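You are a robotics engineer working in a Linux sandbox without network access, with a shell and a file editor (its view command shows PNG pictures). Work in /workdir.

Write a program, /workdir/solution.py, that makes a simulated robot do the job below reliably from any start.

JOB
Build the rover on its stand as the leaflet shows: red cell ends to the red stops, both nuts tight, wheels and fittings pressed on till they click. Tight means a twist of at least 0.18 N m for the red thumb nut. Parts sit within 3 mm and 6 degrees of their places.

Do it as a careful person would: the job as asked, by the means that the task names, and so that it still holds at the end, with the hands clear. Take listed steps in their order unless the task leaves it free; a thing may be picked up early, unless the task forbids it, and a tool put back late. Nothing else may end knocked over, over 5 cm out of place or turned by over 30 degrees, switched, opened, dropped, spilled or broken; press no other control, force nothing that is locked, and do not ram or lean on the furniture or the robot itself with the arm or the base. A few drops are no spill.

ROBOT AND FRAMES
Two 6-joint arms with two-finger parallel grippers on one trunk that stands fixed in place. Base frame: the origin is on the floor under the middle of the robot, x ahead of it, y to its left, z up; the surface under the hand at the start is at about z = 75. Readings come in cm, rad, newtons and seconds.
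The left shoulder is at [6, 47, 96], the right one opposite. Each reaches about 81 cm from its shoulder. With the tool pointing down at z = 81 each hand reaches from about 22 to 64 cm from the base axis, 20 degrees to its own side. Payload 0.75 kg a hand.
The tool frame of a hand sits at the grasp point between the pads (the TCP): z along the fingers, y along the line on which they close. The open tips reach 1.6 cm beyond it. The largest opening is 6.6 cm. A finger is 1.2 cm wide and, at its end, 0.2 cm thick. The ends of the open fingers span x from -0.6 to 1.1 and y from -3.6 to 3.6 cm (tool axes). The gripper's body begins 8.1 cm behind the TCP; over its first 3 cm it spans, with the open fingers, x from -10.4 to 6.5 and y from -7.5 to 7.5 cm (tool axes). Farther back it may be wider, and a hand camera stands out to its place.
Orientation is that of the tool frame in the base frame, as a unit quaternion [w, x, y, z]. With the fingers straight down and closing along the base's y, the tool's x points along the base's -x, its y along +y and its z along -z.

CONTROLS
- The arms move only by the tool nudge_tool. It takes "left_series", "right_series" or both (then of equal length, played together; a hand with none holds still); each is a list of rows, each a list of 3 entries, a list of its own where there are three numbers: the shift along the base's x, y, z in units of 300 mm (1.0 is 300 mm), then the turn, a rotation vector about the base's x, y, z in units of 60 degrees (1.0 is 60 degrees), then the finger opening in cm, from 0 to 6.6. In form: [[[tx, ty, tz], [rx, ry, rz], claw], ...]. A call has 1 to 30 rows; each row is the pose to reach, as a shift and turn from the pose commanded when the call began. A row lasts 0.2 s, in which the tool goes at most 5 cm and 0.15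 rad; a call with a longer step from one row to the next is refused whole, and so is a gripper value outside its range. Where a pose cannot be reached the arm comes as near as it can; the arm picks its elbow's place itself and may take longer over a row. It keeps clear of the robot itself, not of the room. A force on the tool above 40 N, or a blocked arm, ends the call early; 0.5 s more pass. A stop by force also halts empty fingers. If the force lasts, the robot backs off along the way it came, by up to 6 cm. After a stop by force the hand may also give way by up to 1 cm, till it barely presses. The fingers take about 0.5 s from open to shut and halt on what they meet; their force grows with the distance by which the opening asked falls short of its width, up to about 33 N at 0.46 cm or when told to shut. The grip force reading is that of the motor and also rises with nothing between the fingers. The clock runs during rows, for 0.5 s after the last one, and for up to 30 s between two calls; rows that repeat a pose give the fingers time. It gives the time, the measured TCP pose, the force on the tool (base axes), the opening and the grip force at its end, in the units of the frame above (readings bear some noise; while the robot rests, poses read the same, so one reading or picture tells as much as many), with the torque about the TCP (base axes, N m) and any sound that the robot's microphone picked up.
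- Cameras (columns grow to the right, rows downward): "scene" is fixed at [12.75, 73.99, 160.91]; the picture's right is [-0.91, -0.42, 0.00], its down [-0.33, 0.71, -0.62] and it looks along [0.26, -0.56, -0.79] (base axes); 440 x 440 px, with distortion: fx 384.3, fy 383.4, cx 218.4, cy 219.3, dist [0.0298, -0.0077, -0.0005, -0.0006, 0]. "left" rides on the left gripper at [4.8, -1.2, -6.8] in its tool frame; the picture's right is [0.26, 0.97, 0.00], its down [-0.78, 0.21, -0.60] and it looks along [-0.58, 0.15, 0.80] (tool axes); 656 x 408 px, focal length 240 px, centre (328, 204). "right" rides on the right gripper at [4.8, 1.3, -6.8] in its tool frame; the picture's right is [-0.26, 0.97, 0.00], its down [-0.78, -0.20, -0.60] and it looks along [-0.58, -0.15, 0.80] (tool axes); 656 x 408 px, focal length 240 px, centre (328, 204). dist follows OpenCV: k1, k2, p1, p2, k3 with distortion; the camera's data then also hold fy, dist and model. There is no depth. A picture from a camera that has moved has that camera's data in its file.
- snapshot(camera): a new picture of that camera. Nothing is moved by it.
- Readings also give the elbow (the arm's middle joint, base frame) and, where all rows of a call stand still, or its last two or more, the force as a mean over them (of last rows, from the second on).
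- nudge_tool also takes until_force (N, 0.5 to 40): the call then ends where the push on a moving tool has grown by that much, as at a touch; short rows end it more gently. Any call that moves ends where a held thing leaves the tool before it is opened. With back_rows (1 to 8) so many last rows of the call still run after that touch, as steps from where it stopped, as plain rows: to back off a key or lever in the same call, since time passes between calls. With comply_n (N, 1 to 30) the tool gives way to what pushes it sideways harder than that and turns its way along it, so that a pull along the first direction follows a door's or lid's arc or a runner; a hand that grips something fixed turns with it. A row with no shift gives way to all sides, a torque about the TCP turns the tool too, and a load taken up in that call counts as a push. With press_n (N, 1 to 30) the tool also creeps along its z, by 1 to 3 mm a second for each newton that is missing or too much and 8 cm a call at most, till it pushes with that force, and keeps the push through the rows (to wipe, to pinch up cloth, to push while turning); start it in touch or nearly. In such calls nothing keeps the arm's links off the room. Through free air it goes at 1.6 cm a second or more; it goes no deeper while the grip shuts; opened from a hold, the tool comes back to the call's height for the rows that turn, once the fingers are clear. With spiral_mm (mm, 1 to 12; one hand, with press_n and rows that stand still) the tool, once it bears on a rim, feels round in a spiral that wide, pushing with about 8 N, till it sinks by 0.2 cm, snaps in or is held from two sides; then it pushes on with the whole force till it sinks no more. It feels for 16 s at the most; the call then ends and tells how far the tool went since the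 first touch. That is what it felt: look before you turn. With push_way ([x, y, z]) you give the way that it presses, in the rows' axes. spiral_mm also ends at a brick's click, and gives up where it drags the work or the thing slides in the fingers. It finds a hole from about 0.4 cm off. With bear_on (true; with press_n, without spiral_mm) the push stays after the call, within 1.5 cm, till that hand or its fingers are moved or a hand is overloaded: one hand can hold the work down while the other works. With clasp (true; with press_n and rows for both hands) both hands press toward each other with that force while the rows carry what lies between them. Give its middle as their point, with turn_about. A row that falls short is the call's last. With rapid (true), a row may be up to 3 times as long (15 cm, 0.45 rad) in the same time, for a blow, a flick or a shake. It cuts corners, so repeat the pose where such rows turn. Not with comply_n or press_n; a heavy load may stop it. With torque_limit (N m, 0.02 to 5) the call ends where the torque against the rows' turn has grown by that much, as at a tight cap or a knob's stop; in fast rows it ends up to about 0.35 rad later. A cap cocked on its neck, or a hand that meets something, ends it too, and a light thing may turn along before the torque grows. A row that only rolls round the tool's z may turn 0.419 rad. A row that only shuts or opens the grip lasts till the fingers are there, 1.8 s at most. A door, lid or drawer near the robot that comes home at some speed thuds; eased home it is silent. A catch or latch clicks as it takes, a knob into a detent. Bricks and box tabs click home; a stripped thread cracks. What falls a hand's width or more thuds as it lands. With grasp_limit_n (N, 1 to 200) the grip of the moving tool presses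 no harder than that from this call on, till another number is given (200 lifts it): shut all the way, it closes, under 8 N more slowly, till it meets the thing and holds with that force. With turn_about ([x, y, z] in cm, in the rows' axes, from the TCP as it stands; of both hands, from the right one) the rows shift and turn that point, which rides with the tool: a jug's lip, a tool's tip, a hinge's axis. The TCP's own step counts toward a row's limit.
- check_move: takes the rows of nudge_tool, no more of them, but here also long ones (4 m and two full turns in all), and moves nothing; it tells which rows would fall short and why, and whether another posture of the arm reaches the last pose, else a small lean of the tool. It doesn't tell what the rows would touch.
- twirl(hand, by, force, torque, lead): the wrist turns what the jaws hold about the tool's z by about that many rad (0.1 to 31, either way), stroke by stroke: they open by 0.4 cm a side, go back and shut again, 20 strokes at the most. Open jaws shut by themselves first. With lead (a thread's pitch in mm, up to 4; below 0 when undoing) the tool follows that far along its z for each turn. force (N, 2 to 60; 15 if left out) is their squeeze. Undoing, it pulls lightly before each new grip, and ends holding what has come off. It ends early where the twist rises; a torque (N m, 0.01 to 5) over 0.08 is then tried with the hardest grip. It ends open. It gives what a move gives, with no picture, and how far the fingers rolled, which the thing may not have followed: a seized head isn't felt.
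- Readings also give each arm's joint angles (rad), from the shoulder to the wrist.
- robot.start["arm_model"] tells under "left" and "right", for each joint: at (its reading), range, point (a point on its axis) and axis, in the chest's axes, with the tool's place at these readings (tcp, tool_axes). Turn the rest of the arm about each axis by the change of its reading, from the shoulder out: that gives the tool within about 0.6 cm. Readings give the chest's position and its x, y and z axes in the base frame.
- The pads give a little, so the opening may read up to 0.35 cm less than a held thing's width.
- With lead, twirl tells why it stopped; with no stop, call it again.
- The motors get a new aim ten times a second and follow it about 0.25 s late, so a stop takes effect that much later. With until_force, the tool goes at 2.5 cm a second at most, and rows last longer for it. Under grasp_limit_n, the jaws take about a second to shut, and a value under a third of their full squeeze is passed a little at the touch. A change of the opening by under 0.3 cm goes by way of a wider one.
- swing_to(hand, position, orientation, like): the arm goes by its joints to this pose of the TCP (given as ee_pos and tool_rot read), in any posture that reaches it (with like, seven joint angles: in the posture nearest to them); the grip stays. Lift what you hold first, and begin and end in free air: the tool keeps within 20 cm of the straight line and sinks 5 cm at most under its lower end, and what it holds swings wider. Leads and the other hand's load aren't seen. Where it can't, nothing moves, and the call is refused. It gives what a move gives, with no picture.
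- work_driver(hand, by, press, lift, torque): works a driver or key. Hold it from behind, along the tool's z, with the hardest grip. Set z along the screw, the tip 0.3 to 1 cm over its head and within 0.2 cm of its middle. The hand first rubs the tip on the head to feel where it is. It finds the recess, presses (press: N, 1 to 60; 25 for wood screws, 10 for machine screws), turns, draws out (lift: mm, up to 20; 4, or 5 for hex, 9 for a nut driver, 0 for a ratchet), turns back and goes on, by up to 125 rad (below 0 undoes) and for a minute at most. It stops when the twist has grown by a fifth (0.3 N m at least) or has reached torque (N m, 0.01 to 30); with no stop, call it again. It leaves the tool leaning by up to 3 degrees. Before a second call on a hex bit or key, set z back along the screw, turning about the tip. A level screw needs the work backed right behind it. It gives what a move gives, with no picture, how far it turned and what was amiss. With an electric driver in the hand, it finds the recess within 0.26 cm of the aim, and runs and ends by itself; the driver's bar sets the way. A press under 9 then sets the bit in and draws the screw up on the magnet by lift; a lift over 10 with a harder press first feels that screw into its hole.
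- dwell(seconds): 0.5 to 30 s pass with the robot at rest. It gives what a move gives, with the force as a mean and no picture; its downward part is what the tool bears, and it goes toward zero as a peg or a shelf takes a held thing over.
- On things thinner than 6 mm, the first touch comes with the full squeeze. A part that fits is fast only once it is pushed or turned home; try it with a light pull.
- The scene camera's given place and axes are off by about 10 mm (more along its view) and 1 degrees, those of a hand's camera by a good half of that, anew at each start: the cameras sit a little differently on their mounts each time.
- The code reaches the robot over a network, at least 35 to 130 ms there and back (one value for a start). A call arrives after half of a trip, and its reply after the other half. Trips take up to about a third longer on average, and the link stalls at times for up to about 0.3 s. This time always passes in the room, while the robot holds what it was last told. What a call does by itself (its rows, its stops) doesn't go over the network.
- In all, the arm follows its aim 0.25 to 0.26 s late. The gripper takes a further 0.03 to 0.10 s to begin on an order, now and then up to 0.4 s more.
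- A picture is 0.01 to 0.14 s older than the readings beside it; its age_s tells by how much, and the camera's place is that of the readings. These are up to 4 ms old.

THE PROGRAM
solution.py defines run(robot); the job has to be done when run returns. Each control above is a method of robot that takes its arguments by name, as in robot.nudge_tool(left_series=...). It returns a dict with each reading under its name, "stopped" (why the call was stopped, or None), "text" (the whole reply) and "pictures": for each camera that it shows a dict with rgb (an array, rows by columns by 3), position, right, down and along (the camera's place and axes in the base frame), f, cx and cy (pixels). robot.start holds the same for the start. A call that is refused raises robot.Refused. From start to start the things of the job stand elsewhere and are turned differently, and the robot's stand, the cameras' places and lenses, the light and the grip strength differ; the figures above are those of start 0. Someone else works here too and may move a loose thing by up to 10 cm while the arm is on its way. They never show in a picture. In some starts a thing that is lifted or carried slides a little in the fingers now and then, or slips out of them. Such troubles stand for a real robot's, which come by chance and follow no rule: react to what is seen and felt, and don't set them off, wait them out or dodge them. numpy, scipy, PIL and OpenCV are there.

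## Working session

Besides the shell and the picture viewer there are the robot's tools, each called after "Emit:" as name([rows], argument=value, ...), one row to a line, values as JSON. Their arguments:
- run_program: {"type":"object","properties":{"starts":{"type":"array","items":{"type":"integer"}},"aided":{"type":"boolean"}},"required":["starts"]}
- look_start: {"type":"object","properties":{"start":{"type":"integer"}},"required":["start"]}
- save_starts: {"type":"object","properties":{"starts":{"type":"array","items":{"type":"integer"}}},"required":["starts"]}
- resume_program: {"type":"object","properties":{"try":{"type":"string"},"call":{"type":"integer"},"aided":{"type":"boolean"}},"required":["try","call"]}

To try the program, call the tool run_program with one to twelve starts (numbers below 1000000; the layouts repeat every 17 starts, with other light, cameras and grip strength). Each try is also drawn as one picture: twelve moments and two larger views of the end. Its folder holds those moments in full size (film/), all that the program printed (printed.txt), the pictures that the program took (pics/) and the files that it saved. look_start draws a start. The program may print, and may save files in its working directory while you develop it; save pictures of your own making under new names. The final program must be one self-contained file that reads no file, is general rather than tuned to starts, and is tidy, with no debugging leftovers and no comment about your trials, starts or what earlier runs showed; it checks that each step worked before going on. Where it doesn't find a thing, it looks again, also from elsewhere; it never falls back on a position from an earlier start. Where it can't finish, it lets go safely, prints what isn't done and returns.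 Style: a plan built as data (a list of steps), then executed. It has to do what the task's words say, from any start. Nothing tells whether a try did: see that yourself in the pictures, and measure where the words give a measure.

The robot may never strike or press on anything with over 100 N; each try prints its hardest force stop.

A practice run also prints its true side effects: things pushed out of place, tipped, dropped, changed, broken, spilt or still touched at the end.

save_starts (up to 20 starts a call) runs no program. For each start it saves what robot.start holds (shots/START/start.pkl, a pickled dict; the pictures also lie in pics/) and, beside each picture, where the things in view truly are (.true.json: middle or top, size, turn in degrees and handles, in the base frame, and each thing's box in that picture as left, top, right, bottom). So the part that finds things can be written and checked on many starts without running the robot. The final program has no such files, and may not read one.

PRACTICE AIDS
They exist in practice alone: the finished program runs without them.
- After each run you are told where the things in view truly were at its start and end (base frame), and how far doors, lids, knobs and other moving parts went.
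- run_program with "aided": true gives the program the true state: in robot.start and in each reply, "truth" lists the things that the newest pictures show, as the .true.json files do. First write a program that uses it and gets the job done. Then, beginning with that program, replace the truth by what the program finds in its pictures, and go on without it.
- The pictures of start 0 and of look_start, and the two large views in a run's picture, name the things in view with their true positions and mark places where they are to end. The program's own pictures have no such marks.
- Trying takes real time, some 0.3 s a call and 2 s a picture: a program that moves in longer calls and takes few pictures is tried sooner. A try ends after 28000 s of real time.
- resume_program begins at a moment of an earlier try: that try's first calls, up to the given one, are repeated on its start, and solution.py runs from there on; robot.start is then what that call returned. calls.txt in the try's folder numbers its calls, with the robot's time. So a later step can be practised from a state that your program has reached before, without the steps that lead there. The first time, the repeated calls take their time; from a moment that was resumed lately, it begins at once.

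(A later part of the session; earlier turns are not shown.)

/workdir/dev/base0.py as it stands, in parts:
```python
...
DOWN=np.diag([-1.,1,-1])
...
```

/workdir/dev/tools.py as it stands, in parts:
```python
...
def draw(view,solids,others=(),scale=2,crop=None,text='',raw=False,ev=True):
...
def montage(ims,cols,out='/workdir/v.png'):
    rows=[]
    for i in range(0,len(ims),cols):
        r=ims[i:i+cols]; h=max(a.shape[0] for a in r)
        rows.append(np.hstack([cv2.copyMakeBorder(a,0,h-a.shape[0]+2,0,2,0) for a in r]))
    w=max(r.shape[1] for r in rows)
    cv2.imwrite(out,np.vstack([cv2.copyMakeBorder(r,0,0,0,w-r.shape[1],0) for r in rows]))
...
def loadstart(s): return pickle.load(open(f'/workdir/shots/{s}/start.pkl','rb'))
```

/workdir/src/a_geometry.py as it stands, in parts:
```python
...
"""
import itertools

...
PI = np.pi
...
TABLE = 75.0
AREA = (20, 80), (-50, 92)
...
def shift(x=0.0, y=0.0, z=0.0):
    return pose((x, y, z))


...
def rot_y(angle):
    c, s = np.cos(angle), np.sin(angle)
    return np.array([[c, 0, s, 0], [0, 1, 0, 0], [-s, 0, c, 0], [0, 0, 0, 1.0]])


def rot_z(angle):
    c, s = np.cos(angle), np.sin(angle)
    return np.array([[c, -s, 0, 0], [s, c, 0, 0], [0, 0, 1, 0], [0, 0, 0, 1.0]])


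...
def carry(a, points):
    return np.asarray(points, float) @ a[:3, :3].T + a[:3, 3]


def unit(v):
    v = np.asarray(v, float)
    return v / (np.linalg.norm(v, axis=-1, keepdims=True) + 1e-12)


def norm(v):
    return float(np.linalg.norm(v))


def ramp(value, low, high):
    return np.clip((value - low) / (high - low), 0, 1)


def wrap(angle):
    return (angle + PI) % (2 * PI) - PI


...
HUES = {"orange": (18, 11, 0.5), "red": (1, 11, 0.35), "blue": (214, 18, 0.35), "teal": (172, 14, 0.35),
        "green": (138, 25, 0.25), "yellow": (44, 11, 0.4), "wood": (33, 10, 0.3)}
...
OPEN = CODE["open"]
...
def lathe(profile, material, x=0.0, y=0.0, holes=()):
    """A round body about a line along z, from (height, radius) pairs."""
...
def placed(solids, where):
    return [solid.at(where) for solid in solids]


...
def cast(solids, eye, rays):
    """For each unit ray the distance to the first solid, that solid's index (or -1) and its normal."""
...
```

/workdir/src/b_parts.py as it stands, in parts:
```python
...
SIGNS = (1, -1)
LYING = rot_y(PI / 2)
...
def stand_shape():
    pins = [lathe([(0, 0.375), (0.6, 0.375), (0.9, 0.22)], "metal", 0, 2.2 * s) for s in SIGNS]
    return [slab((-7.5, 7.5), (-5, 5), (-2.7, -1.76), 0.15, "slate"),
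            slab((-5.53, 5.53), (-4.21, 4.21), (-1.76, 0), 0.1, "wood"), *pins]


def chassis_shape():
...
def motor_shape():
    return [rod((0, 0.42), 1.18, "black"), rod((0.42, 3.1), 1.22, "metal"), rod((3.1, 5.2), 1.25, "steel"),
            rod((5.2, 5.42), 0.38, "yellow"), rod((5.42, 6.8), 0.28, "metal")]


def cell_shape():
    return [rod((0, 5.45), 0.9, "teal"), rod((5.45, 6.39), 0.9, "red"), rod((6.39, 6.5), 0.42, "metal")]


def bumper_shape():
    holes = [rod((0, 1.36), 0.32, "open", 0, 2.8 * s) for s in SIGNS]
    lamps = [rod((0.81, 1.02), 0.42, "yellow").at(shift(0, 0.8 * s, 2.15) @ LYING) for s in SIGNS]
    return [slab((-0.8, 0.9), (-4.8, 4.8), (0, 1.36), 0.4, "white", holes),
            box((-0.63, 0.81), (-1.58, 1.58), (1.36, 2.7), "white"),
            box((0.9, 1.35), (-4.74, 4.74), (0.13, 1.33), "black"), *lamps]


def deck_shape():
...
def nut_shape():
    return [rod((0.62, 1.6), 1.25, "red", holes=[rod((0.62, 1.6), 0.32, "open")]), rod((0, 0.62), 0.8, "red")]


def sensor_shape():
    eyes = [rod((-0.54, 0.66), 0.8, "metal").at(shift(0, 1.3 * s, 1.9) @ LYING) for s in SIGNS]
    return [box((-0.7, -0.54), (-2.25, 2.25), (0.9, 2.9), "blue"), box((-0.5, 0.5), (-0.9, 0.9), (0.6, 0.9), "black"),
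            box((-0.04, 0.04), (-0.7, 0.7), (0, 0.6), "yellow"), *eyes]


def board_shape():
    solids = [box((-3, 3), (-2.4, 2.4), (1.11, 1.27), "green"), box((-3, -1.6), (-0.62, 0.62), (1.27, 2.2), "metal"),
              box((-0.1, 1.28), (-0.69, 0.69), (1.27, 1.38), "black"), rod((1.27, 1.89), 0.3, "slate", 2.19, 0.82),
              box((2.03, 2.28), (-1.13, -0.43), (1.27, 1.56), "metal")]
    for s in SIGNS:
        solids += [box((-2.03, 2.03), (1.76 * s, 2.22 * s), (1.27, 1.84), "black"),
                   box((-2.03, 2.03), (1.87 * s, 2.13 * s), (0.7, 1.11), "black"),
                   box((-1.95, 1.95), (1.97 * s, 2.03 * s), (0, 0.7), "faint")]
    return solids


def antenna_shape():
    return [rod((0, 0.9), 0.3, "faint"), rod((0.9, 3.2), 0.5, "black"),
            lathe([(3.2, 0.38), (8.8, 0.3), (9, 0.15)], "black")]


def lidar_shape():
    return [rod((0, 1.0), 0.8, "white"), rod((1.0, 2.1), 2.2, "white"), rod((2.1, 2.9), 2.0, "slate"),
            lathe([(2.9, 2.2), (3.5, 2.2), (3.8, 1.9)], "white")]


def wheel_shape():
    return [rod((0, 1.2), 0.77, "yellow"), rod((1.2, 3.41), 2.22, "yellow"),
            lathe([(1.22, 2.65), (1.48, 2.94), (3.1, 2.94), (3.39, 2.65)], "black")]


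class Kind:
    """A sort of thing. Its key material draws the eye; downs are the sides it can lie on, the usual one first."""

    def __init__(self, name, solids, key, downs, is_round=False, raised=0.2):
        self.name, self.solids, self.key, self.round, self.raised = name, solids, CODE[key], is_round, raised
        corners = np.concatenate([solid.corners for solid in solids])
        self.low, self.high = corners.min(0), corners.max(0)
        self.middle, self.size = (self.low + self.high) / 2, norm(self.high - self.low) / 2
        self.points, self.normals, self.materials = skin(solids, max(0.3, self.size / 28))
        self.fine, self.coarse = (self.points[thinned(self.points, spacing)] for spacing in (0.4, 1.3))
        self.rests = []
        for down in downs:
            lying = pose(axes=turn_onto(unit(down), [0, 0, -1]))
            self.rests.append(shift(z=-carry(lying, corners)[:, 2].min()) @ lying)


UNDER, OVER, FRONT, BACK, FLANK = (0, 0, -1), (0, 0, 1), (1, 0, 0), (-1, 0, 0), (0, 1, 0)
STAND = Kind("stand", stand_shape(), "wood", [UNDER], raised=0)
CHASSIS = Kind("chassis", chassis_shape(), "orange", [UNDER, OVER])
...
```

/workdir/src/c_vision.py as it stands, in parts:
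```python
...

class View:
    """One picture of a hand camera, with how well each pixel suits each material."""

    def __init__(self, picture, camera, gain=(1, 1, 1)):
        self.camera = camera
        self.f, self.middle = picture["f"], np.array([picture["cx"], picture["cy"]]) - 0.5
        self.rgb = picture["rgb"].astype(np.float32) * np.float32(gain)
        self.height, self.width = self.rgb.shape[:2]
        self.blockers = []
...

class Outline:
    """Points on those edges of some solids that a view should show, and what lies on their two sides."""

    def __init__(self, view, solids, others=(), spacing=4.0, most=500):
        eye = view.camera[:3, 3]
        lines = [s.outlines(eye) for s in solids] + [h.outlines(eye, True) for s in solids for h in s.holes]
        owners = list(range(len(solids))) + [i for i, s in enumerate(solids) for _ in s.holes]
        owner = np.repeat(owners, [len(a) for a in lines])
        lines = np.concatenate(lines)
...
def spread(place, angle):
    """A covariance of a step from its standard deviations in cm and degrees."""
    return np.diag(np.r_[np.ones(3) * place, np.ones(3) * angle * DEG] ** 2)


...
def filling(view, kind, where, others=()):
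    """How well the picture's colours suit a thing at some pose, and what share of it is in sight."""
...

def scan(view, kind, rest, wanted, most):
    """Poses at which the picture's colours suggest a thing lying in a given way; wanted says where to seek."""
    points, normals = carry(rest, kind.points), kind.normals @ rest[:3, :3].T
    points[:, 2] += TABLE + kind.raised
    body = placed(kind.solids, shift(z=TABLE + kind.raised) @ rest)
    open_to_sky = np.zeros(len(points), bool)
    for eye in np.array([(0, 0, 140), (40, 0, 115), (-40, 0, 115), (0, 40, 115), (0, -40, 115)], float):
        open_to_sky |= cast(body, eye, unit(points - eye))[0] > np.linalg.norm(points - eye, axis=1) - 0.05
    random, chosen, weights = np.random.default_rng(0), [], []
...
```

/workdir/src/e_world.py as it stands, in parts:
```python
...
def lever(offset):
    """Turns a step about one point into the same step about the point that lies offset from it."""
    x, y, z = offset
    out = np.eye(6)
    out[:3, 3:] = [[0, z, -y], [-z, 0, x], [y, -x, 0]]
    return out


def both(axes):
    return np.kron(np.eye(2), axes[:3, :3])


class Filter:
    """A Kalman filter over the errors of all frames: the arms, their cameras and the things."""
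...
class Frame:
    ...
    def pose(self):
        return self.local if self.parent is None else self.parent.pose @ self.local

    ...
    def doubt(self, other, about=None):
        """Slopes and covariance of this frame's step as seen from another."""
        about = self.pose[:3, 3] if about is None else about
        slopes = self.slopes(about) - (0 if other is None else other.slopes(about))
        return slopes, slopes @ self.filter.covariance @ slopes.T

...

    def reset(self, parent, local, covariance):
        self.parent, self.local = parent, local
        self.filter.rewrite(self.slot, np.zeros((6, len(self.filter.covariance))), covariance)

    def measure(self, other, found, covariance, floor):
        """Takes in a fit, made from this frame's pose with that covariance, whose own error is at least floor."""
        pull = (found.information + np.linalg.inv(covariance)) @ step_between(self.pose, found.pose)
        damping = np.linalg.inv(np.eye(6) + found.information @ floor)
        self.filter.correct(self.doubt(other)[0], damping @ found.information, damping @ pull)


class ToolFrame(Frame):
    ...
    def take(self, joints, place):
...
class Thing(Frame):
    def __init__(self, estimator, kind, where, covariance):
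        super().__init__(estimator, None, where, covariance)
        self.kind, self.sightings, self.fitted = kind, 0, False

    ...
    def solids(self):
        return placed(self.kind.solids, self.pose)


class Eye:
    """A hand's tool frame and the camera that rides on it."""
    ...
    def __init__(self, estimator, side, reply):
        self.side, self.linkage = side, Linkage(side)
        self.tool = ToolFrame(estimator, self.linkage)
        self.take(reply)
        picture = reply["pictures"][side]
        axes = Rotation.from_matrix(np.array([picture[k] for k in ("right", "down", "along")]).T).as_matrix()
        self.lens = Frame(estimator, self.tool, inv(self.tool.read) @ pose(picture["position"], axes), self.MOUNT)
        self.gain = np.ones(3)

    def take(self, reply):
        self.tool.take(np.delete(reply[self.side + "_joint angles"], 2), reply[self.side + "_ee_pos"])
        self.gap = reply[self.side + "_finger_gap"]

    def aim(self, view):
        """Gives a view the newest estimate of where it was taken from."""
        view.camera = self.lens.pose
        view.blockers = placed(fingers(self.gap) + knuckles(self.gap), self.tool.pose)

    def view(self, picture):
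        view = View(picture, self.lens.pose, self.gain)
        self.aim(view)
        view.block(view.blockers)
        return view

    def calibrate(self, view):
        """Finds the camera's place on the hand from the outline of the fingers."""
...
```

```bash
cd /workdir; python - <<'E'
import re
s=open('src/b_parts.py').read()
a=s.index('def sensor_shape'); b=s.index('def board_shape')
s=s[:a]+'''def sensor_shape():
    eyes = [rod((-0.46, 0.74), 0.8, "metal").at(shift(0, 1.32 * s, 2.15) @ LYING) for s in SIGNS]
    return [box((-0.62, -0.46), (-2.25, 2.25), (1.1, 3.2), "blue"), box((-0.6, 0.55), (-0.9, 0.9), (0.72, 1.1), "black"),
            box((-0.03, 0.03), (-0.71, 0.71), (0, 0.72), "yellow"), *eyes]


'''+s[b:]
a=s.index('def antenna_shape'); b=s.index('def wheel_shape')
s=s[:a]+'''def antenna_shape():
    return [rod((0, 1.0), 0.38, "faint"), rod((1.0, 3.6), 0.58, "black"),
            lathe([(3.6, 0.41), (8.7, 0.31), (8.9, 0.17)], "black")]


def lidar_shape():
    return [rod((0, 0.95), 0.8, "white"), rod((0.95, 2.23), 2.38, "white"), rod((2.23, 3.0), 2.2, "slate"),
            lathe([(3.0, 2.38), (3.48, 2.38), (3.8, 2.14)], "white")]


'''+s[b:]
open('src/b_parts.py','w').write(s)
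s=open('src/e_world.py').read()
s=s.replace("self.kind, self.sightings, self.fitted = kind, 0, False","self.kind, self.credit, self.fitted = kind, 0.0, False")
s+='''

def sight_errors(camera, middle, size, origin):
    """The least error of a body's pose as found in one picture, as a covariance about its origin."""
    way = middle - camera[:3, 3]
    distance = norm(way)
    across = 0.3 * distance / 240
    floor = spread(across, 1.5 * across / size / DEG)
    floor[:3, :3] += np.outer(way, way) * (across / size) ** 2
    arm = lever(origin - middle)
    return arm @ floor @ arm.T


class World:
    """The things that were found, and how pictures bear on them."""

    def __init__(self):
        self.filter, self.things = Filter(), []

    def of(self, kind):
        return [thing for thing in self.things if thing.kind is kind]

    def in_front(self, view, middle, size, without=None):
        """The solids of the things that may hide a ball."""
        eye, out = view.camera[:3, 3], []
        way, distance = unit(middle - eye), norm(middle - eye)
        for thing in self.things:
            offset = thing.middle - eye
            along = offset @ way
            if thing is not without and along - thing.kind.size < distance + size \\
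                    and norm(offset - along * way) < thing.kind.size + size * max(along, 0) / distance + 0.5:
                out += thing.solids()
        return out

    def observe(self, eye, view, thing, slack=None, least=0.42):
        """Measures a thing where it is believed to be: True if seen, False if not there, None if out of sight."""
        eye.aim(view)
        kind, where = thing.kind, thing.pose
        if (thing.middle - view.camera[:3, 3]) @ view.camera[:3, 2] < 1:
            return None
        others = self.in_front(view, thing.middle, kind.size, thing)
        share = filling(view, kind, where, others)[1]
        if share < 0.15:
            return None
        covariance = 3 * thing.doubt(eye.lens)[1] + spread(0.04, 0.4) + (0 if slack is None else slack)
        found = fit([view], kind.solids, where, covariance, others)
        quality = found.score * filling(view, kind, found.pose, others)[0]
        self.last = found, quality, share
        if found.count < 25 or quality < least * kind.clarity:
            return False if share > 0.5 else None
        if slack is not None:
            thing.loosen(slack)
        thing.measure(eye.lens, found, covariance, sight_errors(view.camera, thing.middle, kind.size, where[:3, 3]))
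        thing.credit += quality * share
        return True

    def candidates(self, eye, view, kind, rests, wanted, without=None):
        """Fits of a kind of thing that lies somewhere in view, the best first, each with its guess and covariance."""
        eye.aim(view)
        out, camera = [], view.camera[:3, 3]
        for rest in rests:
            for guess in scan(view, kind, rest, wanted, 2 + 2 * kind.count):
                middle = carry(guess, kind.middle)
                others = self.in_front(view, middle, kind.size, without)
                if filling(view, kind, guess, others)[1] < 0.4:
                    continue
                own = eye.lens.doubt(None, middle)[1]
                way = (middle - camera) / (camera[2] - middle[2])
                covariance = spread(0.3 + 0.03 * kind.size, (2.5, 2.5, 7))
                covariance[:3, :3] += np.outer(way, way) * (own[2, 2] + 0.3)
                covariance[3:5, 3:5] += own[3:5, 3:5]
                arm = lever(guess[:3, 3] - middle)
                covariance = arm @ covariance @ arm.T
                found = fit([view], kind.solids, guess, covariance, others, rounds=4, tries=2500)
                fill, share = filling(view, kind, found.pose, others)
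                if found.count >= 25 and share > 0.45:
                    out.append((found.score * fill / kind.clarity * min(1, 0.5 + 0.7 * share), found, guess, covariance))
        return sorted(out, key=lambda entry: -entry[0])

    def overlapping(self, kind, where, without=None):
        """The known things that fill some of the room which such a thing would take."""
        core = carry(where, kind.middle + 0.6 * (kind.coarse - kind.middle))
        return [thing for thing in self.things if thing is not without
                and norm(thing.middle - carry(where, kind.middle)) < thing.kind.size + kind.size
                and (np.min([s.distance(core) for s in thing.solids()], 0) < 0.25).mean() > 0.2]

    def settle(self, eye, view, thing, candidate):
        """Puts a thing where a candidate shows it, as one that lies on the table or on a tray."""
        quality, found, guess, covariance = candidate
        height, lean = thing.kind.flatness
        thing.reset(None, guess, spread((20, 20, height), (lean, lean, 40)))
        middle = carry(found.pose, thing.kind.middle)
        thing.measure(eye.lens, found, covariance, sight_errors(view.camera, middle, thing.kind.size, guess[:3, 3]))
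        thing.credit = quality

    def discover(self, eye, view, kind, rests):
        """Adds the things of a kind that a view shows and that aren't known yet."""
        def unknown(cells):
            return np.all([np.linalg.norm(cells - thing.middle, axis=1) > 0.5 * thing.kind.size
                           for thing in self.things if thing.credit > 1 and thing.kind is kind] + [cells[:, 0] > 0], 0)

        camera = eye.lens.pose
        for quality, found, guess, covariance in self.candidates(eye, view, kind, rests, unknown):
            since = eye.lens.pose @ inv(camera)
            rivals = self.overlapping(kind, since @ found.pose)
            self.log.append((kind.name, quality, found, bool(rivals)))
            if quality > 0.6 and all(rival.credit < 0.8 * quality for rival in rivals):
                self.things = [thing for thing in self.things if thing not in rivals]
                thing = Thing(self.filter, kind, guess, np.eye(6))
                self.things.append(thing)
                turned = both(since)
                found = Fit(since @ found.pose, found.score, found.count, turned @ found.information @ turned.T)
                self.settle(eye, view, thing, (quality, found, since @ guess, turned @ covariance @ turned.T))
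'''
s=s.replace('''    def reset(self, parent''','''    def loosen(self, noise):
        """Lets the frame have moved by some amount, given in base axes."""
        axes = np.eye(6) if self.parent is None else both(self.parent.pose).T
        self.filter.covariance[self.slot, self.slot] += axes @ noise @ axes.T

    def reset(self, parent''')
open('src/e_world.py','w').write(s)
s=open('src/b_parts.py').read()
s=s.replace('''    def __init__(self, name, solids, key, downs, is_round=False, raised=0.2):
        self.name, self.solids, self.key, self.round, self.raised = name, solids, CODE[key], is_round, raised
''','''    def __init__(self, name, count, solids, key, downs, is_round=False, raised=0.2, flatness=(0.5, 5), clarity=0.7):
        self.name, self.count, self.solids, self.key, self.round = name, count, solids, CODE[key], is_round
        self.raised, self.flatness, self.clarity = raised, flatness, clarity
''')
a=s.index('STAND = Kind')
s=s[:a]+'''STAND = Kind("stand", 1, stand_shape(), "wood", [UNDER], raised=0, flatness=(0.05, 0.2))
CHASSIS = Kind("chassis", 1, chassis_shape(), "orange", [UNDER, OVER], raised=0.4, flatness=(0.3, 1))
DECK = Kind("deck", 1, deck_shape(), "blue", [UNDER, OVER], raised=0.9)
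WHEEL = Kind("wheel", 4, wheel_shape(), "black", [FRONT, OVER, (0.5, 0, -1)], True, raised=0.4, flatness=(0.3, 3))
CELL = Kind("cell", 2, cell_shape(), "teal", [FRONT, UNDER], True, raised=0.4, flatness=(0.3, 3))
MOTOR = Kind("motor", 4, motor_shape(), "black", [FRONT, UNDER], True, raised=0.4, flatness=(0.3, 3))
BOARD = Kind("board", 1, board_shape(), "green", [UNDER, OVER])
NUT = Kind("nut", 2, nut_shape(), "red", [UNDER, OVER, FRONT], True)
BUMPER = Kind("bumper", 1, bumper_shape(), "black", [UNDER, BACK, FRONT, OVER], raised=0.4)
LIDAR = Kind("lidar", 1, lidar_shape(), "white", [UNDER, OVER, FRONT], True)
SENSOR = Kind("sensor", 1, sensor_shape(), "blue", [FRONT, BACK, UNDER, OVER, FLANK])
ANTENNA = Kind("antenna", 1, antenna_shape(), "black", [UNDER, FRONT], True, raised=0.4)
KIT = STAND, CHASSIS, DECK, WHEEL, CELL, MOTOR, BOARD, NUT, BUMPER, LIDAR, SENSOR, ANTENNA
'''
open('src/b_parts.py','w').write(s)
E
cat > dev/survey_test.py <<'E'
exec(open('/workdir/dev/tools.py').read())
STARTS=[17,18,20,21,22,23,24,25,27,28,31,33]
NAMES={'build stand':'stand','orange chassis':'chassis','blue deck':'deck','gear motor':'motor','teal cell':'cell','rover wheel':'wheel','red thumb nut':'nut','white bumper':'bumper'}
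def truth(s):
    T={}
    for f in glob.glob(f'/workdir/shots/{s}/pics/*.true.json')+glob.glob(f'/workdir/shots/{s-17}/pics/*.true.json'):
        for t in json.load(open(f))['things']: T[(t['name'],tuple(np.round(np.array(t['centre'][:2])/1.5)))]=t
    return list(T.values())
def survey(s):
    W=World(); W.log=[]; st=loadstart(s); eyes={k:Eye(W.filter,k,st) for k in ('left','right')}; L=pickle.load(open(f'/workdir/runs/010_start{s}/log.pkl','rb')); views=[]
    for n,(side,r,p) in enumerate(L):
        e=eyes[side]; e.take(r); v=e.view(p); e.calibrate(v)
        for t in list(W.things):
            ok=W.observe(e,v,t)
            if ok is not None: W.log.append((t.kind.name+'*',W.last[1]/t.kind.clarity,W.last[0],ok))
        for k in KIT: W.discover(e,v,k,k.rests[:1])
        e.aim(v); views.append(v); W.log.append(n)
    return W,views
if __name__=='__main__':
    for s in map(int,sys.argv[1:]):
        t0=time.time(); W,views=survey(s); T=truth(s); out=[]
        for k in KIT:
            row=[]
            for t in W.of(k):
                c=[np.array(x['centre']) for x in T if NAMES.get(x['name'])==k.name]
                err=min(norm(x-t.middle) for x in c) if c else None
                row.append('%.1f'%t.credit+('/e%.1f'%err if err is not None and err<3 else '@%.0f,%.0f,%.1f'%tuple(t.middle)))
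            out.append(k.name[:3]+('' if len(row)==k.count else '!!')+' '+' '.join(row))
        print(s,'%.0fs'%(time.time()-t0),'; '.join(out))
        if len(sys.argv)==2:
            for l in W.log:
                if isinstance(l,int): print(' <view',l)
                elif l[1]>0.35: print('%s %.2f%s'%(l[0],l[1],'' if l[0][-1]=='*' else '@%.0f,%.0f'%tuple(l[2].pose[:2,3])),end=', ')
E
python dev/survey_test.py 17
```

```text
17 24s sta!! 1.6@58,14,76.8 1.6/e1.3; cha 1.7/e0.5; dec 1.6/e0.6; whe!! 2.2/e2.6 1.9@58,-7,78.6 1.8@58,-14,78.6 1.7@59,1,78.7 1.2/e1.7; cel 1.4/e2.8 1.4/e2.7; mot!! ; boa 0.8@44,15,76.7; nut 1.3/e0.4 1.0/e0.7; bum 1.5/e0.4; lid!! ; sen!! ; ant!! 
wheel 0.84@55,-19, wheel 0.70@56,-10, wheel 0.66@56,-16, wheel 0.62@55,-12, wheel 0.54@54,-23, wheel 0.43@55,-5, wheel 0.40@55,-12, cell 0.93@48,-14, cell 0.92@43,-14, cell 0.42@43,-20, board 0.77@41,15, board 0.36@41,15,  <view 0
wheel* 0.99, wheel* 0.93, wheel* 0.86, stand 1.02@57,15, stand 0.93@57,15, wheel 1.05@57,2, wheel 1.03@57,-2,  <view 1
wheel* 1.01, wheel* 0.85, wheel* 0.84, cell* 0.63, cell* 0.75, stand* 1.05, wheel* 0.98,  <view 2
stand 0.73@50,11, wheel 0.86@54,4, wheel 0.67@54,-0, wheel 0.44@54,4, nut 1.26@27,33, nut 1.18@27,33, nut 1.13@27,33, nut 0.96@29,22,  <view 3
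chassis 0.66@46,56, chassis 0.56@46,56, deck 0.67@49,41, bumper 0.87@32,56, bumper 0.53@29,56,  <view 4
chassis* 0.71, bumper* 0.84, motor 0.45@31,61, bumper 0.46@30,55, bumper 0.41@35,64,  <view 5
chassis* 0.64, deck* 0.59,  <view 6
stand* 0.58, stand* 0.77, chassis* 0.76, deck* 0.85, motor 0.52@53,19, antenna 0.35@56,20,  <view 7
stand* 0.93, wheel* 1.09, chassis* 0.90, deck* 0.67, wheel 0.68@47,14, wheel 0.43@44,9,  <view 8
```

```bash
cd /workdir; cat > /tmp/a.py <<'E'
exec(open('/workdir/dev/survey_test.py').read().split("\nif __name__")[0])
s=17; W=World(); W.log=[]; st=loadstart(s); eyes={k:Eye(W.filter,k,st) for k in ('left','right')}; L=pickle.load(open(f'/workdir/runs/010_start{s}/log.pkl','rb'))
ims=[]
for n,kinds in ((0,(MOTOR,SENSOR,ANTENNA,BOARD)),(3,(LIDAR,BOARD,STAND,CHASSIS)),(4,(CHASSIS,DECK,LIDAR)),(8,(MOTOR,))):
    side,r,p=L[n]; e=eyes[side]; e.take(r); v=e.view(p); e.calibrate(v)
    for k in kinds:
        t=time.time(); G=scan(v,k,k.rests[0],lambda c:c[:,0]>0,4); t1=time.time()-t
        C=W.candidates(e,v,k,k.rests[:1],lambda c:c[:,0]>0)
        print(n,k.name,'%.2fs'%t1,[tuple(np.round(carry(g,k.middle)[:2]).astype(int).tolist()) for g in G],[('%.2f'%c[1].score,'%.2f %.2f'%filling(v,k,c[1].pose)) for c in C[:3]])
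        if C: ims.append(draw(v,placed(k.solids,C[0][1].pose),scale=320,text=k.name))
montage(ims,4)
E
python /tmp/a.py
```

```text
0 motor 0.30s [(61, -2), (29, -38), (61, -7), (32, -34)] [('0.30', '0.80 1.00'), ('0.21', '0.81 0.99'), ('0.24', '0.51 1.00')]
0 sensor 0.05s [(60, -7), (69, -15), (59, -14), (67, -3)] [('0.63', '0.76 1.00'), ('0.16', '0.46 1.00'), ('0.15', '0.32 1.00')]
0 antenna 0.02s [(35, -21), (52, -21), (53, -14), (29, -16)] [('0.48', '0.90 1.00'), ('0.42', '0.90 1.00')]
0 board 0.06s [(39, 11), (38, 13), (39, 11), (65, -36)] [('0.58', '0.89 1.00'), ('0.16', '0.48 0.91'), ('0.09', '0.55 1.00')]
3 lidar 0.14s [(28, 7), (31, 15), (30, 7), (26, 8)] [('0.12', '0.99 1.00'), ('0.06', '0.99 1.00'), ('0.04', '1.00 1.00')]
3 board 0.05s [(35, 10), (36, 11), (37, 10), (34, 13)] [('0.37', '0.64 1.00'), ('0.08', '0.60 1.00'), ('0.03', '0.31 1.00')]
3 stand 0.10s [(49, 10), (45, 13), (49, 10), (51, 11)] [('0.52', '0.75 1.00'), ('0.28', '0.53 1.00'), ('0.18', '0.51 1.00')]
3 chassis 0.16s [(42, 48), (43, 47)] [('0.21', '0.66 0.99'), ('0.05', '0.29 1.00')]
4 chassis 0.17s [(44, 51), (46, 51), (52, 52)] [('0.61', '0.78 0.98'), ('0.49', '0.79 0.95'), ('0.04', '0.31 1.00')]
4 deck 0.12s [(48, 37), (47, 32), (51, 30)] [('0.21', '0.41 1.00'), ('0.07', '0.61 0.73'), ('0.05', '0.79 0.68')]
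4 lidar 0.12s [(29, 34), (25, 42), (27, 43), (34, 36)] [('0.17', '0.99 1.00'), ('0.09', '0.97 1.00'), ('0.02', '1.00 1.00')]
8 motor 0.23s [(67, -1), (67, 10), (52, -5), (64, 8)] [('0.28', '0.94 0.87'), ('0.29', '0.75 1.00'), ('0.27', '0.67 0.98')]
```

View /workdir/v.png

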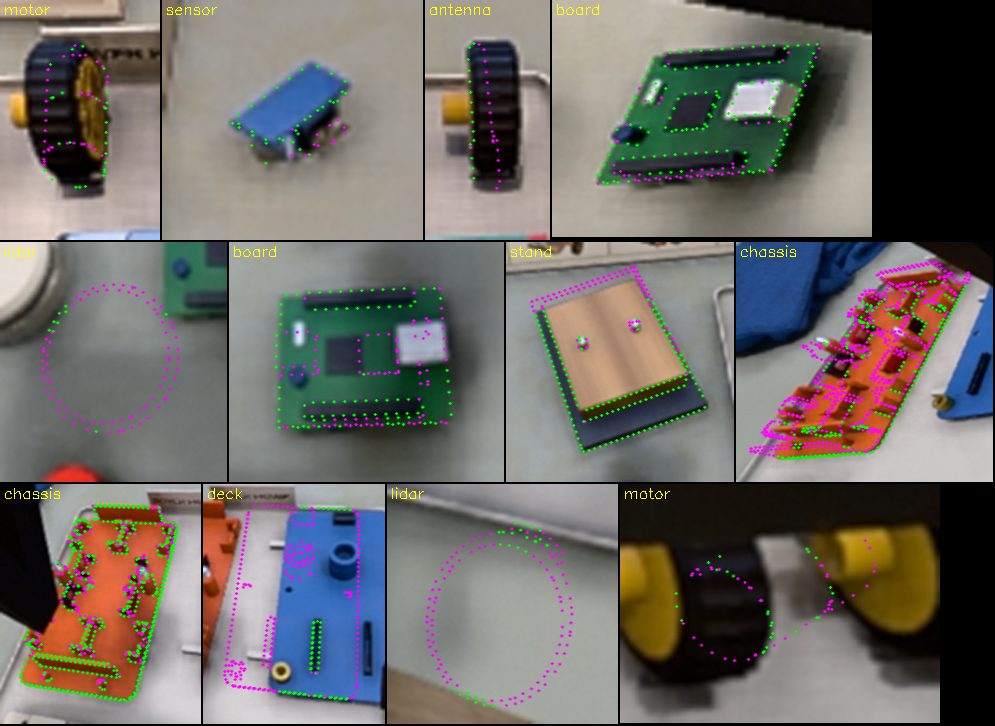

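```bash
cd /workdir; python - <<'E'
s=open('src/c_vision.py').read()
a=s.index('class View:'); b=s.index('class Outline:')
s=s[:a]+'''class Lens:
    """A pinhole camera at some pose."""

    def __init__(self, camera, f=240.0, middle=(328, 328), shape=(656, 656)):
        self.camera, self.f, self.middle = camera, f, np.array(middle) - 0.5
        self.height, self.width = shape
        self.blockers = []

    def project(self, points):
        camera = self.camera.astype(points.dtype)
        local = (points - camera[:3, 3]) @ camera[:3, :3]
        return local[..., :2] * (self.f / np.maximum(local[..., 2:], 0.3)) + self.middle.astype(points.dtype)

    def rays(self, pixels):
        flat = (np.asarray(pixels, float) - self.middle) / self.f
        return unit(np.concatenate([flat, np.ones_like(flat[..., :1])], -1)) @ self.camera[:3, :3].T

    def inside(self, pixels, margin=2):
        u, v = pixels[..., 0], pixels[..., 1]
        return (u >= margin) & (v >= margin) & (u < self.width - margin) & (v < self.height - margin)


class View(Lens):
    """One picture of a hand camera, with how well each pixel suits each material."""

    def __init__(self, picture, camera):
        super().__init__(camera, float(picture["f"]), (picture["cx"], picture["cy"]), picture["rgb"].shape[:2])
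        self.rgb = picture["rgb"].astype(np.float32)
        self.soft = cv2.GaussianBlur(self.rgb, (0, 0), 0.7)
        hue, saturation, value = cv2.split(cv2.cvtColor(self.soft, cv2.COLOR_RGB2HSV))
        saturation = saturation * value / (value + 12)
        suits = [ramp(saturation, 0.6 * least, 1.1 * least)
                 * ramp(np.abs((hue - middle + 180) % 360 - 180), 1.5 * spread, 0.7 * spread)
                 for middle, spread, least in HUES.values()]
        grey = ramp(saturation, 0.45, 0.25)
        suits += [ramp(value, 105, 50), ramp(value, 150, 100), grey * ramp(value, 45, 95),
                  0.3 + 0.7 * grey, 0.3 + 0.7 * grey, np.ones_like(value), np.ones_like(value)]
        self.suits, self.mask = np.array(suits, np.float32), np.zeros(value.shape, bool)

    def spot(self, pixels):
        at = (pixels + 0.5).astype(np.int32)
        return at[..., 1].clip(0, self.height - 1), at[..., 0].clip(0, self.width - 1)

    def suit(self, materials, pixels):
        return self.suits[(materials, *self.spot(pixels))]

    def block(self, solids):
        """Notes the hand's own parts, which hide some of the picture."""
        self.blockers = solids
        coarse = np.stack(np.meshgrid(np.arange(2, self.width, 4), np.arange(2, self.height, 4)), -1)
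        mask = cast(solids, self.camera[:3, 3], self.rays(coarse.reshape(-1, 2)))[1] >= 0
        mask = cv2.dilate(mask.reshape(coarse.shape[:2]).astype(np.uint8), np.ones((3, 3), np.uint8))
        self.mask = cv2.resize(mask, (self.width, self.height), interpolation=cv2.INTER_NEAREST) > 0

    def open(self, pixels):
        return self.inside(pixels) & ~self.mask[self.spot(pixels)]

    def colours(self, pixels):
        pixels = pixels.astype(np.float32)
        return cv2.remap(self.rgb, pixels[..., 0], pixels[..., 1], cv2.INTER_LINEAR, borderMode=cv2.BORDER_REPLICATE)

    @functools.cached_property
    def edges(self):
        """For a narrow and a wide tolerance and eight directions, how clear an edge runs near each pixel."""
        dx, dy = (cv2.Sobel(self.soft, -1, *order) / 8 for order in ((1, 0), (0, 1)))
        xx, yy, xy = (dx * dx).sum(2), (dy * dy).sum(2), (dx * dy).sum(2)
        along = np.arctan2(2 * xy, xx - yy) / 2 + PI / 2
        contrast = (xx + yy) / (3.5 + 0.05 * cv2.erode(self.soft.max(2), np.ones((3, 3)))) ** 2
        strength = contrast / (1 + contrast) * ramp((xx + yy) / cv2.dilate(xx + yy + 1, np.ones((3, 3))), 0.4, 0.8)
        narrow, wide, disc = [], [], cv2.getStructuringElement(cv2.MORPH_ELLIPSE, (5, 5))
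        for k in range(8):
            fitting = (strength * ramp(np.abs(wrap(2 * along - k * PI / 4)), 1.15, 0.55)).astype(np.float32)
            narrow.append(cv2.blur(cv2.dilate(fitting, disc), (3, 3)))
            wide.append(cv2.blur(cv2.dilate(narrow[-1], disc), (5, 5)))
        maps = np.array([narrow, wide])
        return maps - 0.6 * maps.min(1, keepdims=True)


'''+s[b:]
a=s.index('def scan(')
s=s[:a]+'''@functools.cache
def template(kind, rest, bearing, slant):
    """Forty edge points, their directions, and forty coloured points of a resting thing seen from some side."""
    body, lying = placed(kind.solids, kind.rests[rest]), kind.rests[rest]
    camera = pose(carry(lying, kind.middle)) @ rot_z(bearing * PI / 12) @ rot_y((slant + 0.5) * PI / 12) @ shift(z=30) @ DOWN
    random, eye = np.random.default_rng(0), camera[:3, 3]
    outline = Outline(Lens(camera), body, spacing=1.5)
    weight = outline.weight * np.where((outline.material == OPEN).any(0), 2, 1)
    edge = random.permutation(np.searchsorted(np.cumsum(weight), (np.arange(40) + 0.5) / 40 * weight.sum()))
    some = random.permutation(len(kind.points))[:900]
    points, materials = carry(lying, kind.points[some]), kind.materials[some]
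    facing = -(unit(points - eye) * (kind.normals[some] @ lying[:3, :3].T)).sum(1)
    seen = (cast(body, eye, unit(points - eye))[0] > np.linalg.norm(points - eye, axis=1) - 0.03) & (facing > 0.25)
    weight = seen * facing / np.sqrt(np.bincount(materials, seen)[materials] + 1)
    spot = random.choice(len(points), 40, p=weight / weight.sum())
    return np.float32([outline.points[edge], outline.tangent[edge], points[spot]]), materials[spot]


def scan(view, kind, rest, wanted, most):
    """Poses at which a picture suggests a thing lying in a given way; wanted says at which places to seek."""
    lying, eye = kind.rests[rest], view.camera[:3, 3]
    middle, pitch = carry(lying, kind.middle), np.clip(kind.size / 9, 0.35, 0.9)
    cells = np.stack(np.meshgrid(np.arange(*AREA[0], pitch), np.arange(*AREA[1], pitch),
                                 TABLE + kind.raised + middle[2]), -1).reshape(-1, 3)
    cells = cells[view.inside(view.project(cells)) & (np.linalg.norm(cells - eye, axis=1) < 50)
                  & ((cells - eye) @ view.camera[:3, 2] > 3)]
    nearby = cv2.dilate(view.suits[kind.key] * ~view.mask, np.ones((15, 15)))
    busy = cv2.blur(view.edges[0].max(0) * ~view.mask, (41, 41))
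    spots = view.spot(view.project(cells))
    cells = cells[(nearby[spots] > 0.5) & (busy[spots] > (0.08 if kind.size < 5 else 0)) & wanted(cells)]
    if not len(cells):
        return []
    yaws = np.zeros(1) if kind.round and abs(lying[2, 2]) > 0.99 else np.arange(0, 2 * PI, PI / (18 if kind.size > 4.5 else 12))
    cell, yaw = (a.ravel() for a in np.meshgrid(np.arange(len(cells)), yaws))
    back = eye - cells
    slant = np.minimum(np.arccos(unit(back)[:, 2]) // (PI / 12), 5).astype(int)[cell]
    bearing = np.rint((np.arctan2(back[:, 1], back[:, 0])[cell] - yaw) / (PI / 12)).astype(int) % 24
    sides, side = np.unique(slant * 24 + bearing, return_inverse=True)
    shapes, materials = (np.array(a) for a in zip(*(template(kind, rest, k % 24, k // 24) for k in sides.tolist())))
    shapes = shapes - np.float32([middle, 0 * middle, middle])[:, None]
    for count, kept in ((10, 6000), (40, 1500)):
        own = shapes[side, :, :count]
        c, s = np.float32([np.cos(yaw), np.sin(yaw)])[..., None, None]
        own = np.stack([c * own[..., 0] - s * own[..., 1], s * own[..., 0] + c * own[..., 1], own[..., 2]], -1)
        centres = np.float32(cells[cell, None])
        pixels, colour = view.project(centres + own[:, 0]), view.project(centres + own[:, 2])
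        run = view.project(centres + own[:, 0] + 0.1 * own[:, 1]) - pixels
        way = np.rint(np.arctan2(run[..., 1], run[..., 0]) / (PI / 8)).astype(int) % 8
        score = np.where(view.open(pixels), view.edges[(int(kind.size > 5), way, *view.spot(pixels))], 0.4).mean(1)
        score *= np.where(view.open(colour), view.suit(materials[side, :count], colour), 0.6).mean(1)
        best = np.argsort(-score)[:kept]
        cell, yaw, side, score = cell[best], yaw[best], side[best], score[best]
    found = []
    while len(found) < most and score.max() > 0.25:
        i = score.argmax()
        found.append(pose(cells[cell[i]]) @ rot_z(yaw[i]) @ pose(-middle) @ lying)
        score[(np.linalg.norm(cells[cell] - cells[cell[i]], axis=1) < 0.5 * kind.size)
              & (np.abs(wrap(2 * (yaw - yaw[i]))) < 1.2)] = 0
    return found
'''
open('src/c_vision.py','w').write(s)
s=open('src/a_geometry.py').read().replace("import itertools","import functools\nimport itertools")
open('src/a_geometry.py','w').write(s)
s=open('src/e_world.py').read()
s=s.replace("        self.gain = np.ones(3)\n","").replace("View(picture, self.lens.pose, self.gain)","View(picture, self.lens.pose)")
s=s.replace('''            for guess in scan(view, kind, rest, wanted, 2 + 2 * kind.count):
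                middle''','''            guesses = scan(view, kind, rest, wanted, 2 + 2 * kind.count)
            for guess in guesses + [other for guess in guesses[:kind.count + 1] for other in kind.twins(guess)]:
                middle''')
open('src/e_world.py','w').write(s)
s=open('src/b_parts.py').read()
s=s.replace('''

UNDER, OVER''','''
    def twins(self, where):
        """The pose turned end for end, if that looks much the same."""
        if self.round and abs(where[2, 2]) > 0.9 or self.name == "stand":
            return []
        pivot = carry(where, self.pivot)
        return [pose(pivot) @ rot_z(PI) @ pose(-pivot) @ where]


UNDER, OVER''').replace("        self.rests = []\n",'''        biggest = max(solids, key=lambda solid: solid.radius)
        self.pivot = {"chassis": np.zeros(3), "motor": np.array([0, 0, 2.6]), "cell": self.middle}.get(name, biggest.centre)
        self.rests = []
''').replace('motor_shape(), "black"','motor_shape(), "metal"')
open('src/b_parts.py','w').write(s)
E
sed -i 's/k.rests\[0\]/0/; s/k.rests\[:1\]/[0]/' /tmp/a.py dev/survey_test.py; python /tmp/a.py
```

```text
0 motor 1.06s [(56, -14), (58, -21), (56, -21), (60, -21)] [('0.56', '0.94 1.00'), ('0.53', '0.99 1.00'), ('0.52', '0.98 1.00')]
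0 sensor 0.22s [(41, 12), (59, -7), (60, -13), (61, 1)] [('0.21', '0.39 1.00'), ('0.18', '0.32 1.00'), ('0.22', '0.21 1.00')]
0 antenna 0.11s [(35, -21), (52, -21), (29, -33), (53, -14)] [('0.28', '0.90 1.00'), ('0.24', '0.38 1.00')]
0 board 0.30s [(40, 12), (63, -35), (40, 12), (40, 10)] [('0.62', '0.89 1.00'), ('0.38', '0.64 1.00'), ('0.23', '0.51 0.97')]
3 lidar 0.29s [(35, 20), (60, 16), (58, 15), (58, 25)] [('0.68', '0.94 1.00'), ('0.32', '0.85 1.00'), ('0.28', '0.84 1.00')]
3 board 0.13s [(35, 11), (36, 10), (63, 5), (35, 12)] [('0.55', '0.82 1.00'), ('0.37', '0.64 1.00'), ('0.25', '0.60 1.00')]
3 stand 0.32s [(50, 11), (50, 8), (57, -10), (55, -10)] [('0.48', '0.72 1.00'), ('0.26', '0.49 1.00'), ('0.18', '0.30 0.52')]
3 chassis 1.07s [(39, 46), (37, 50), (49, 42)] [('0.12', '0.52 1.00'), ('0.12', '0.46 1.00'), ('0.13', '0.37 0.82')]
4 chassis 0.11s [(45, 51), (39, 51), (44, 54)] [('0.60', '0.77 0.98'), ('0.26', '0.71 0.95'), ('0.13', '0.37 0.92')]
4 deck 0.50s [(48, 35), (46, 30)] [('0.66', '0.70 0.93'), ('0.41', '0.57 0.94'), ('0.26', '0.56 0.59')]
4 lidar 0.08s [(38, 16), (66, 24), (63, 28), (31, 33)] [('0.69', '0.92 1.00'), ('0.39', '0.79 0.92'), ('0.28', '1.00 1.00')]
8 motor 0.65s [(45, -15), (45, -4), (61, 8), (74, -7)] [('0.75', '0.97 1.00'), ('0.70', '0.98 1.00'), ('0.43', '0.73 0.91')]
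```

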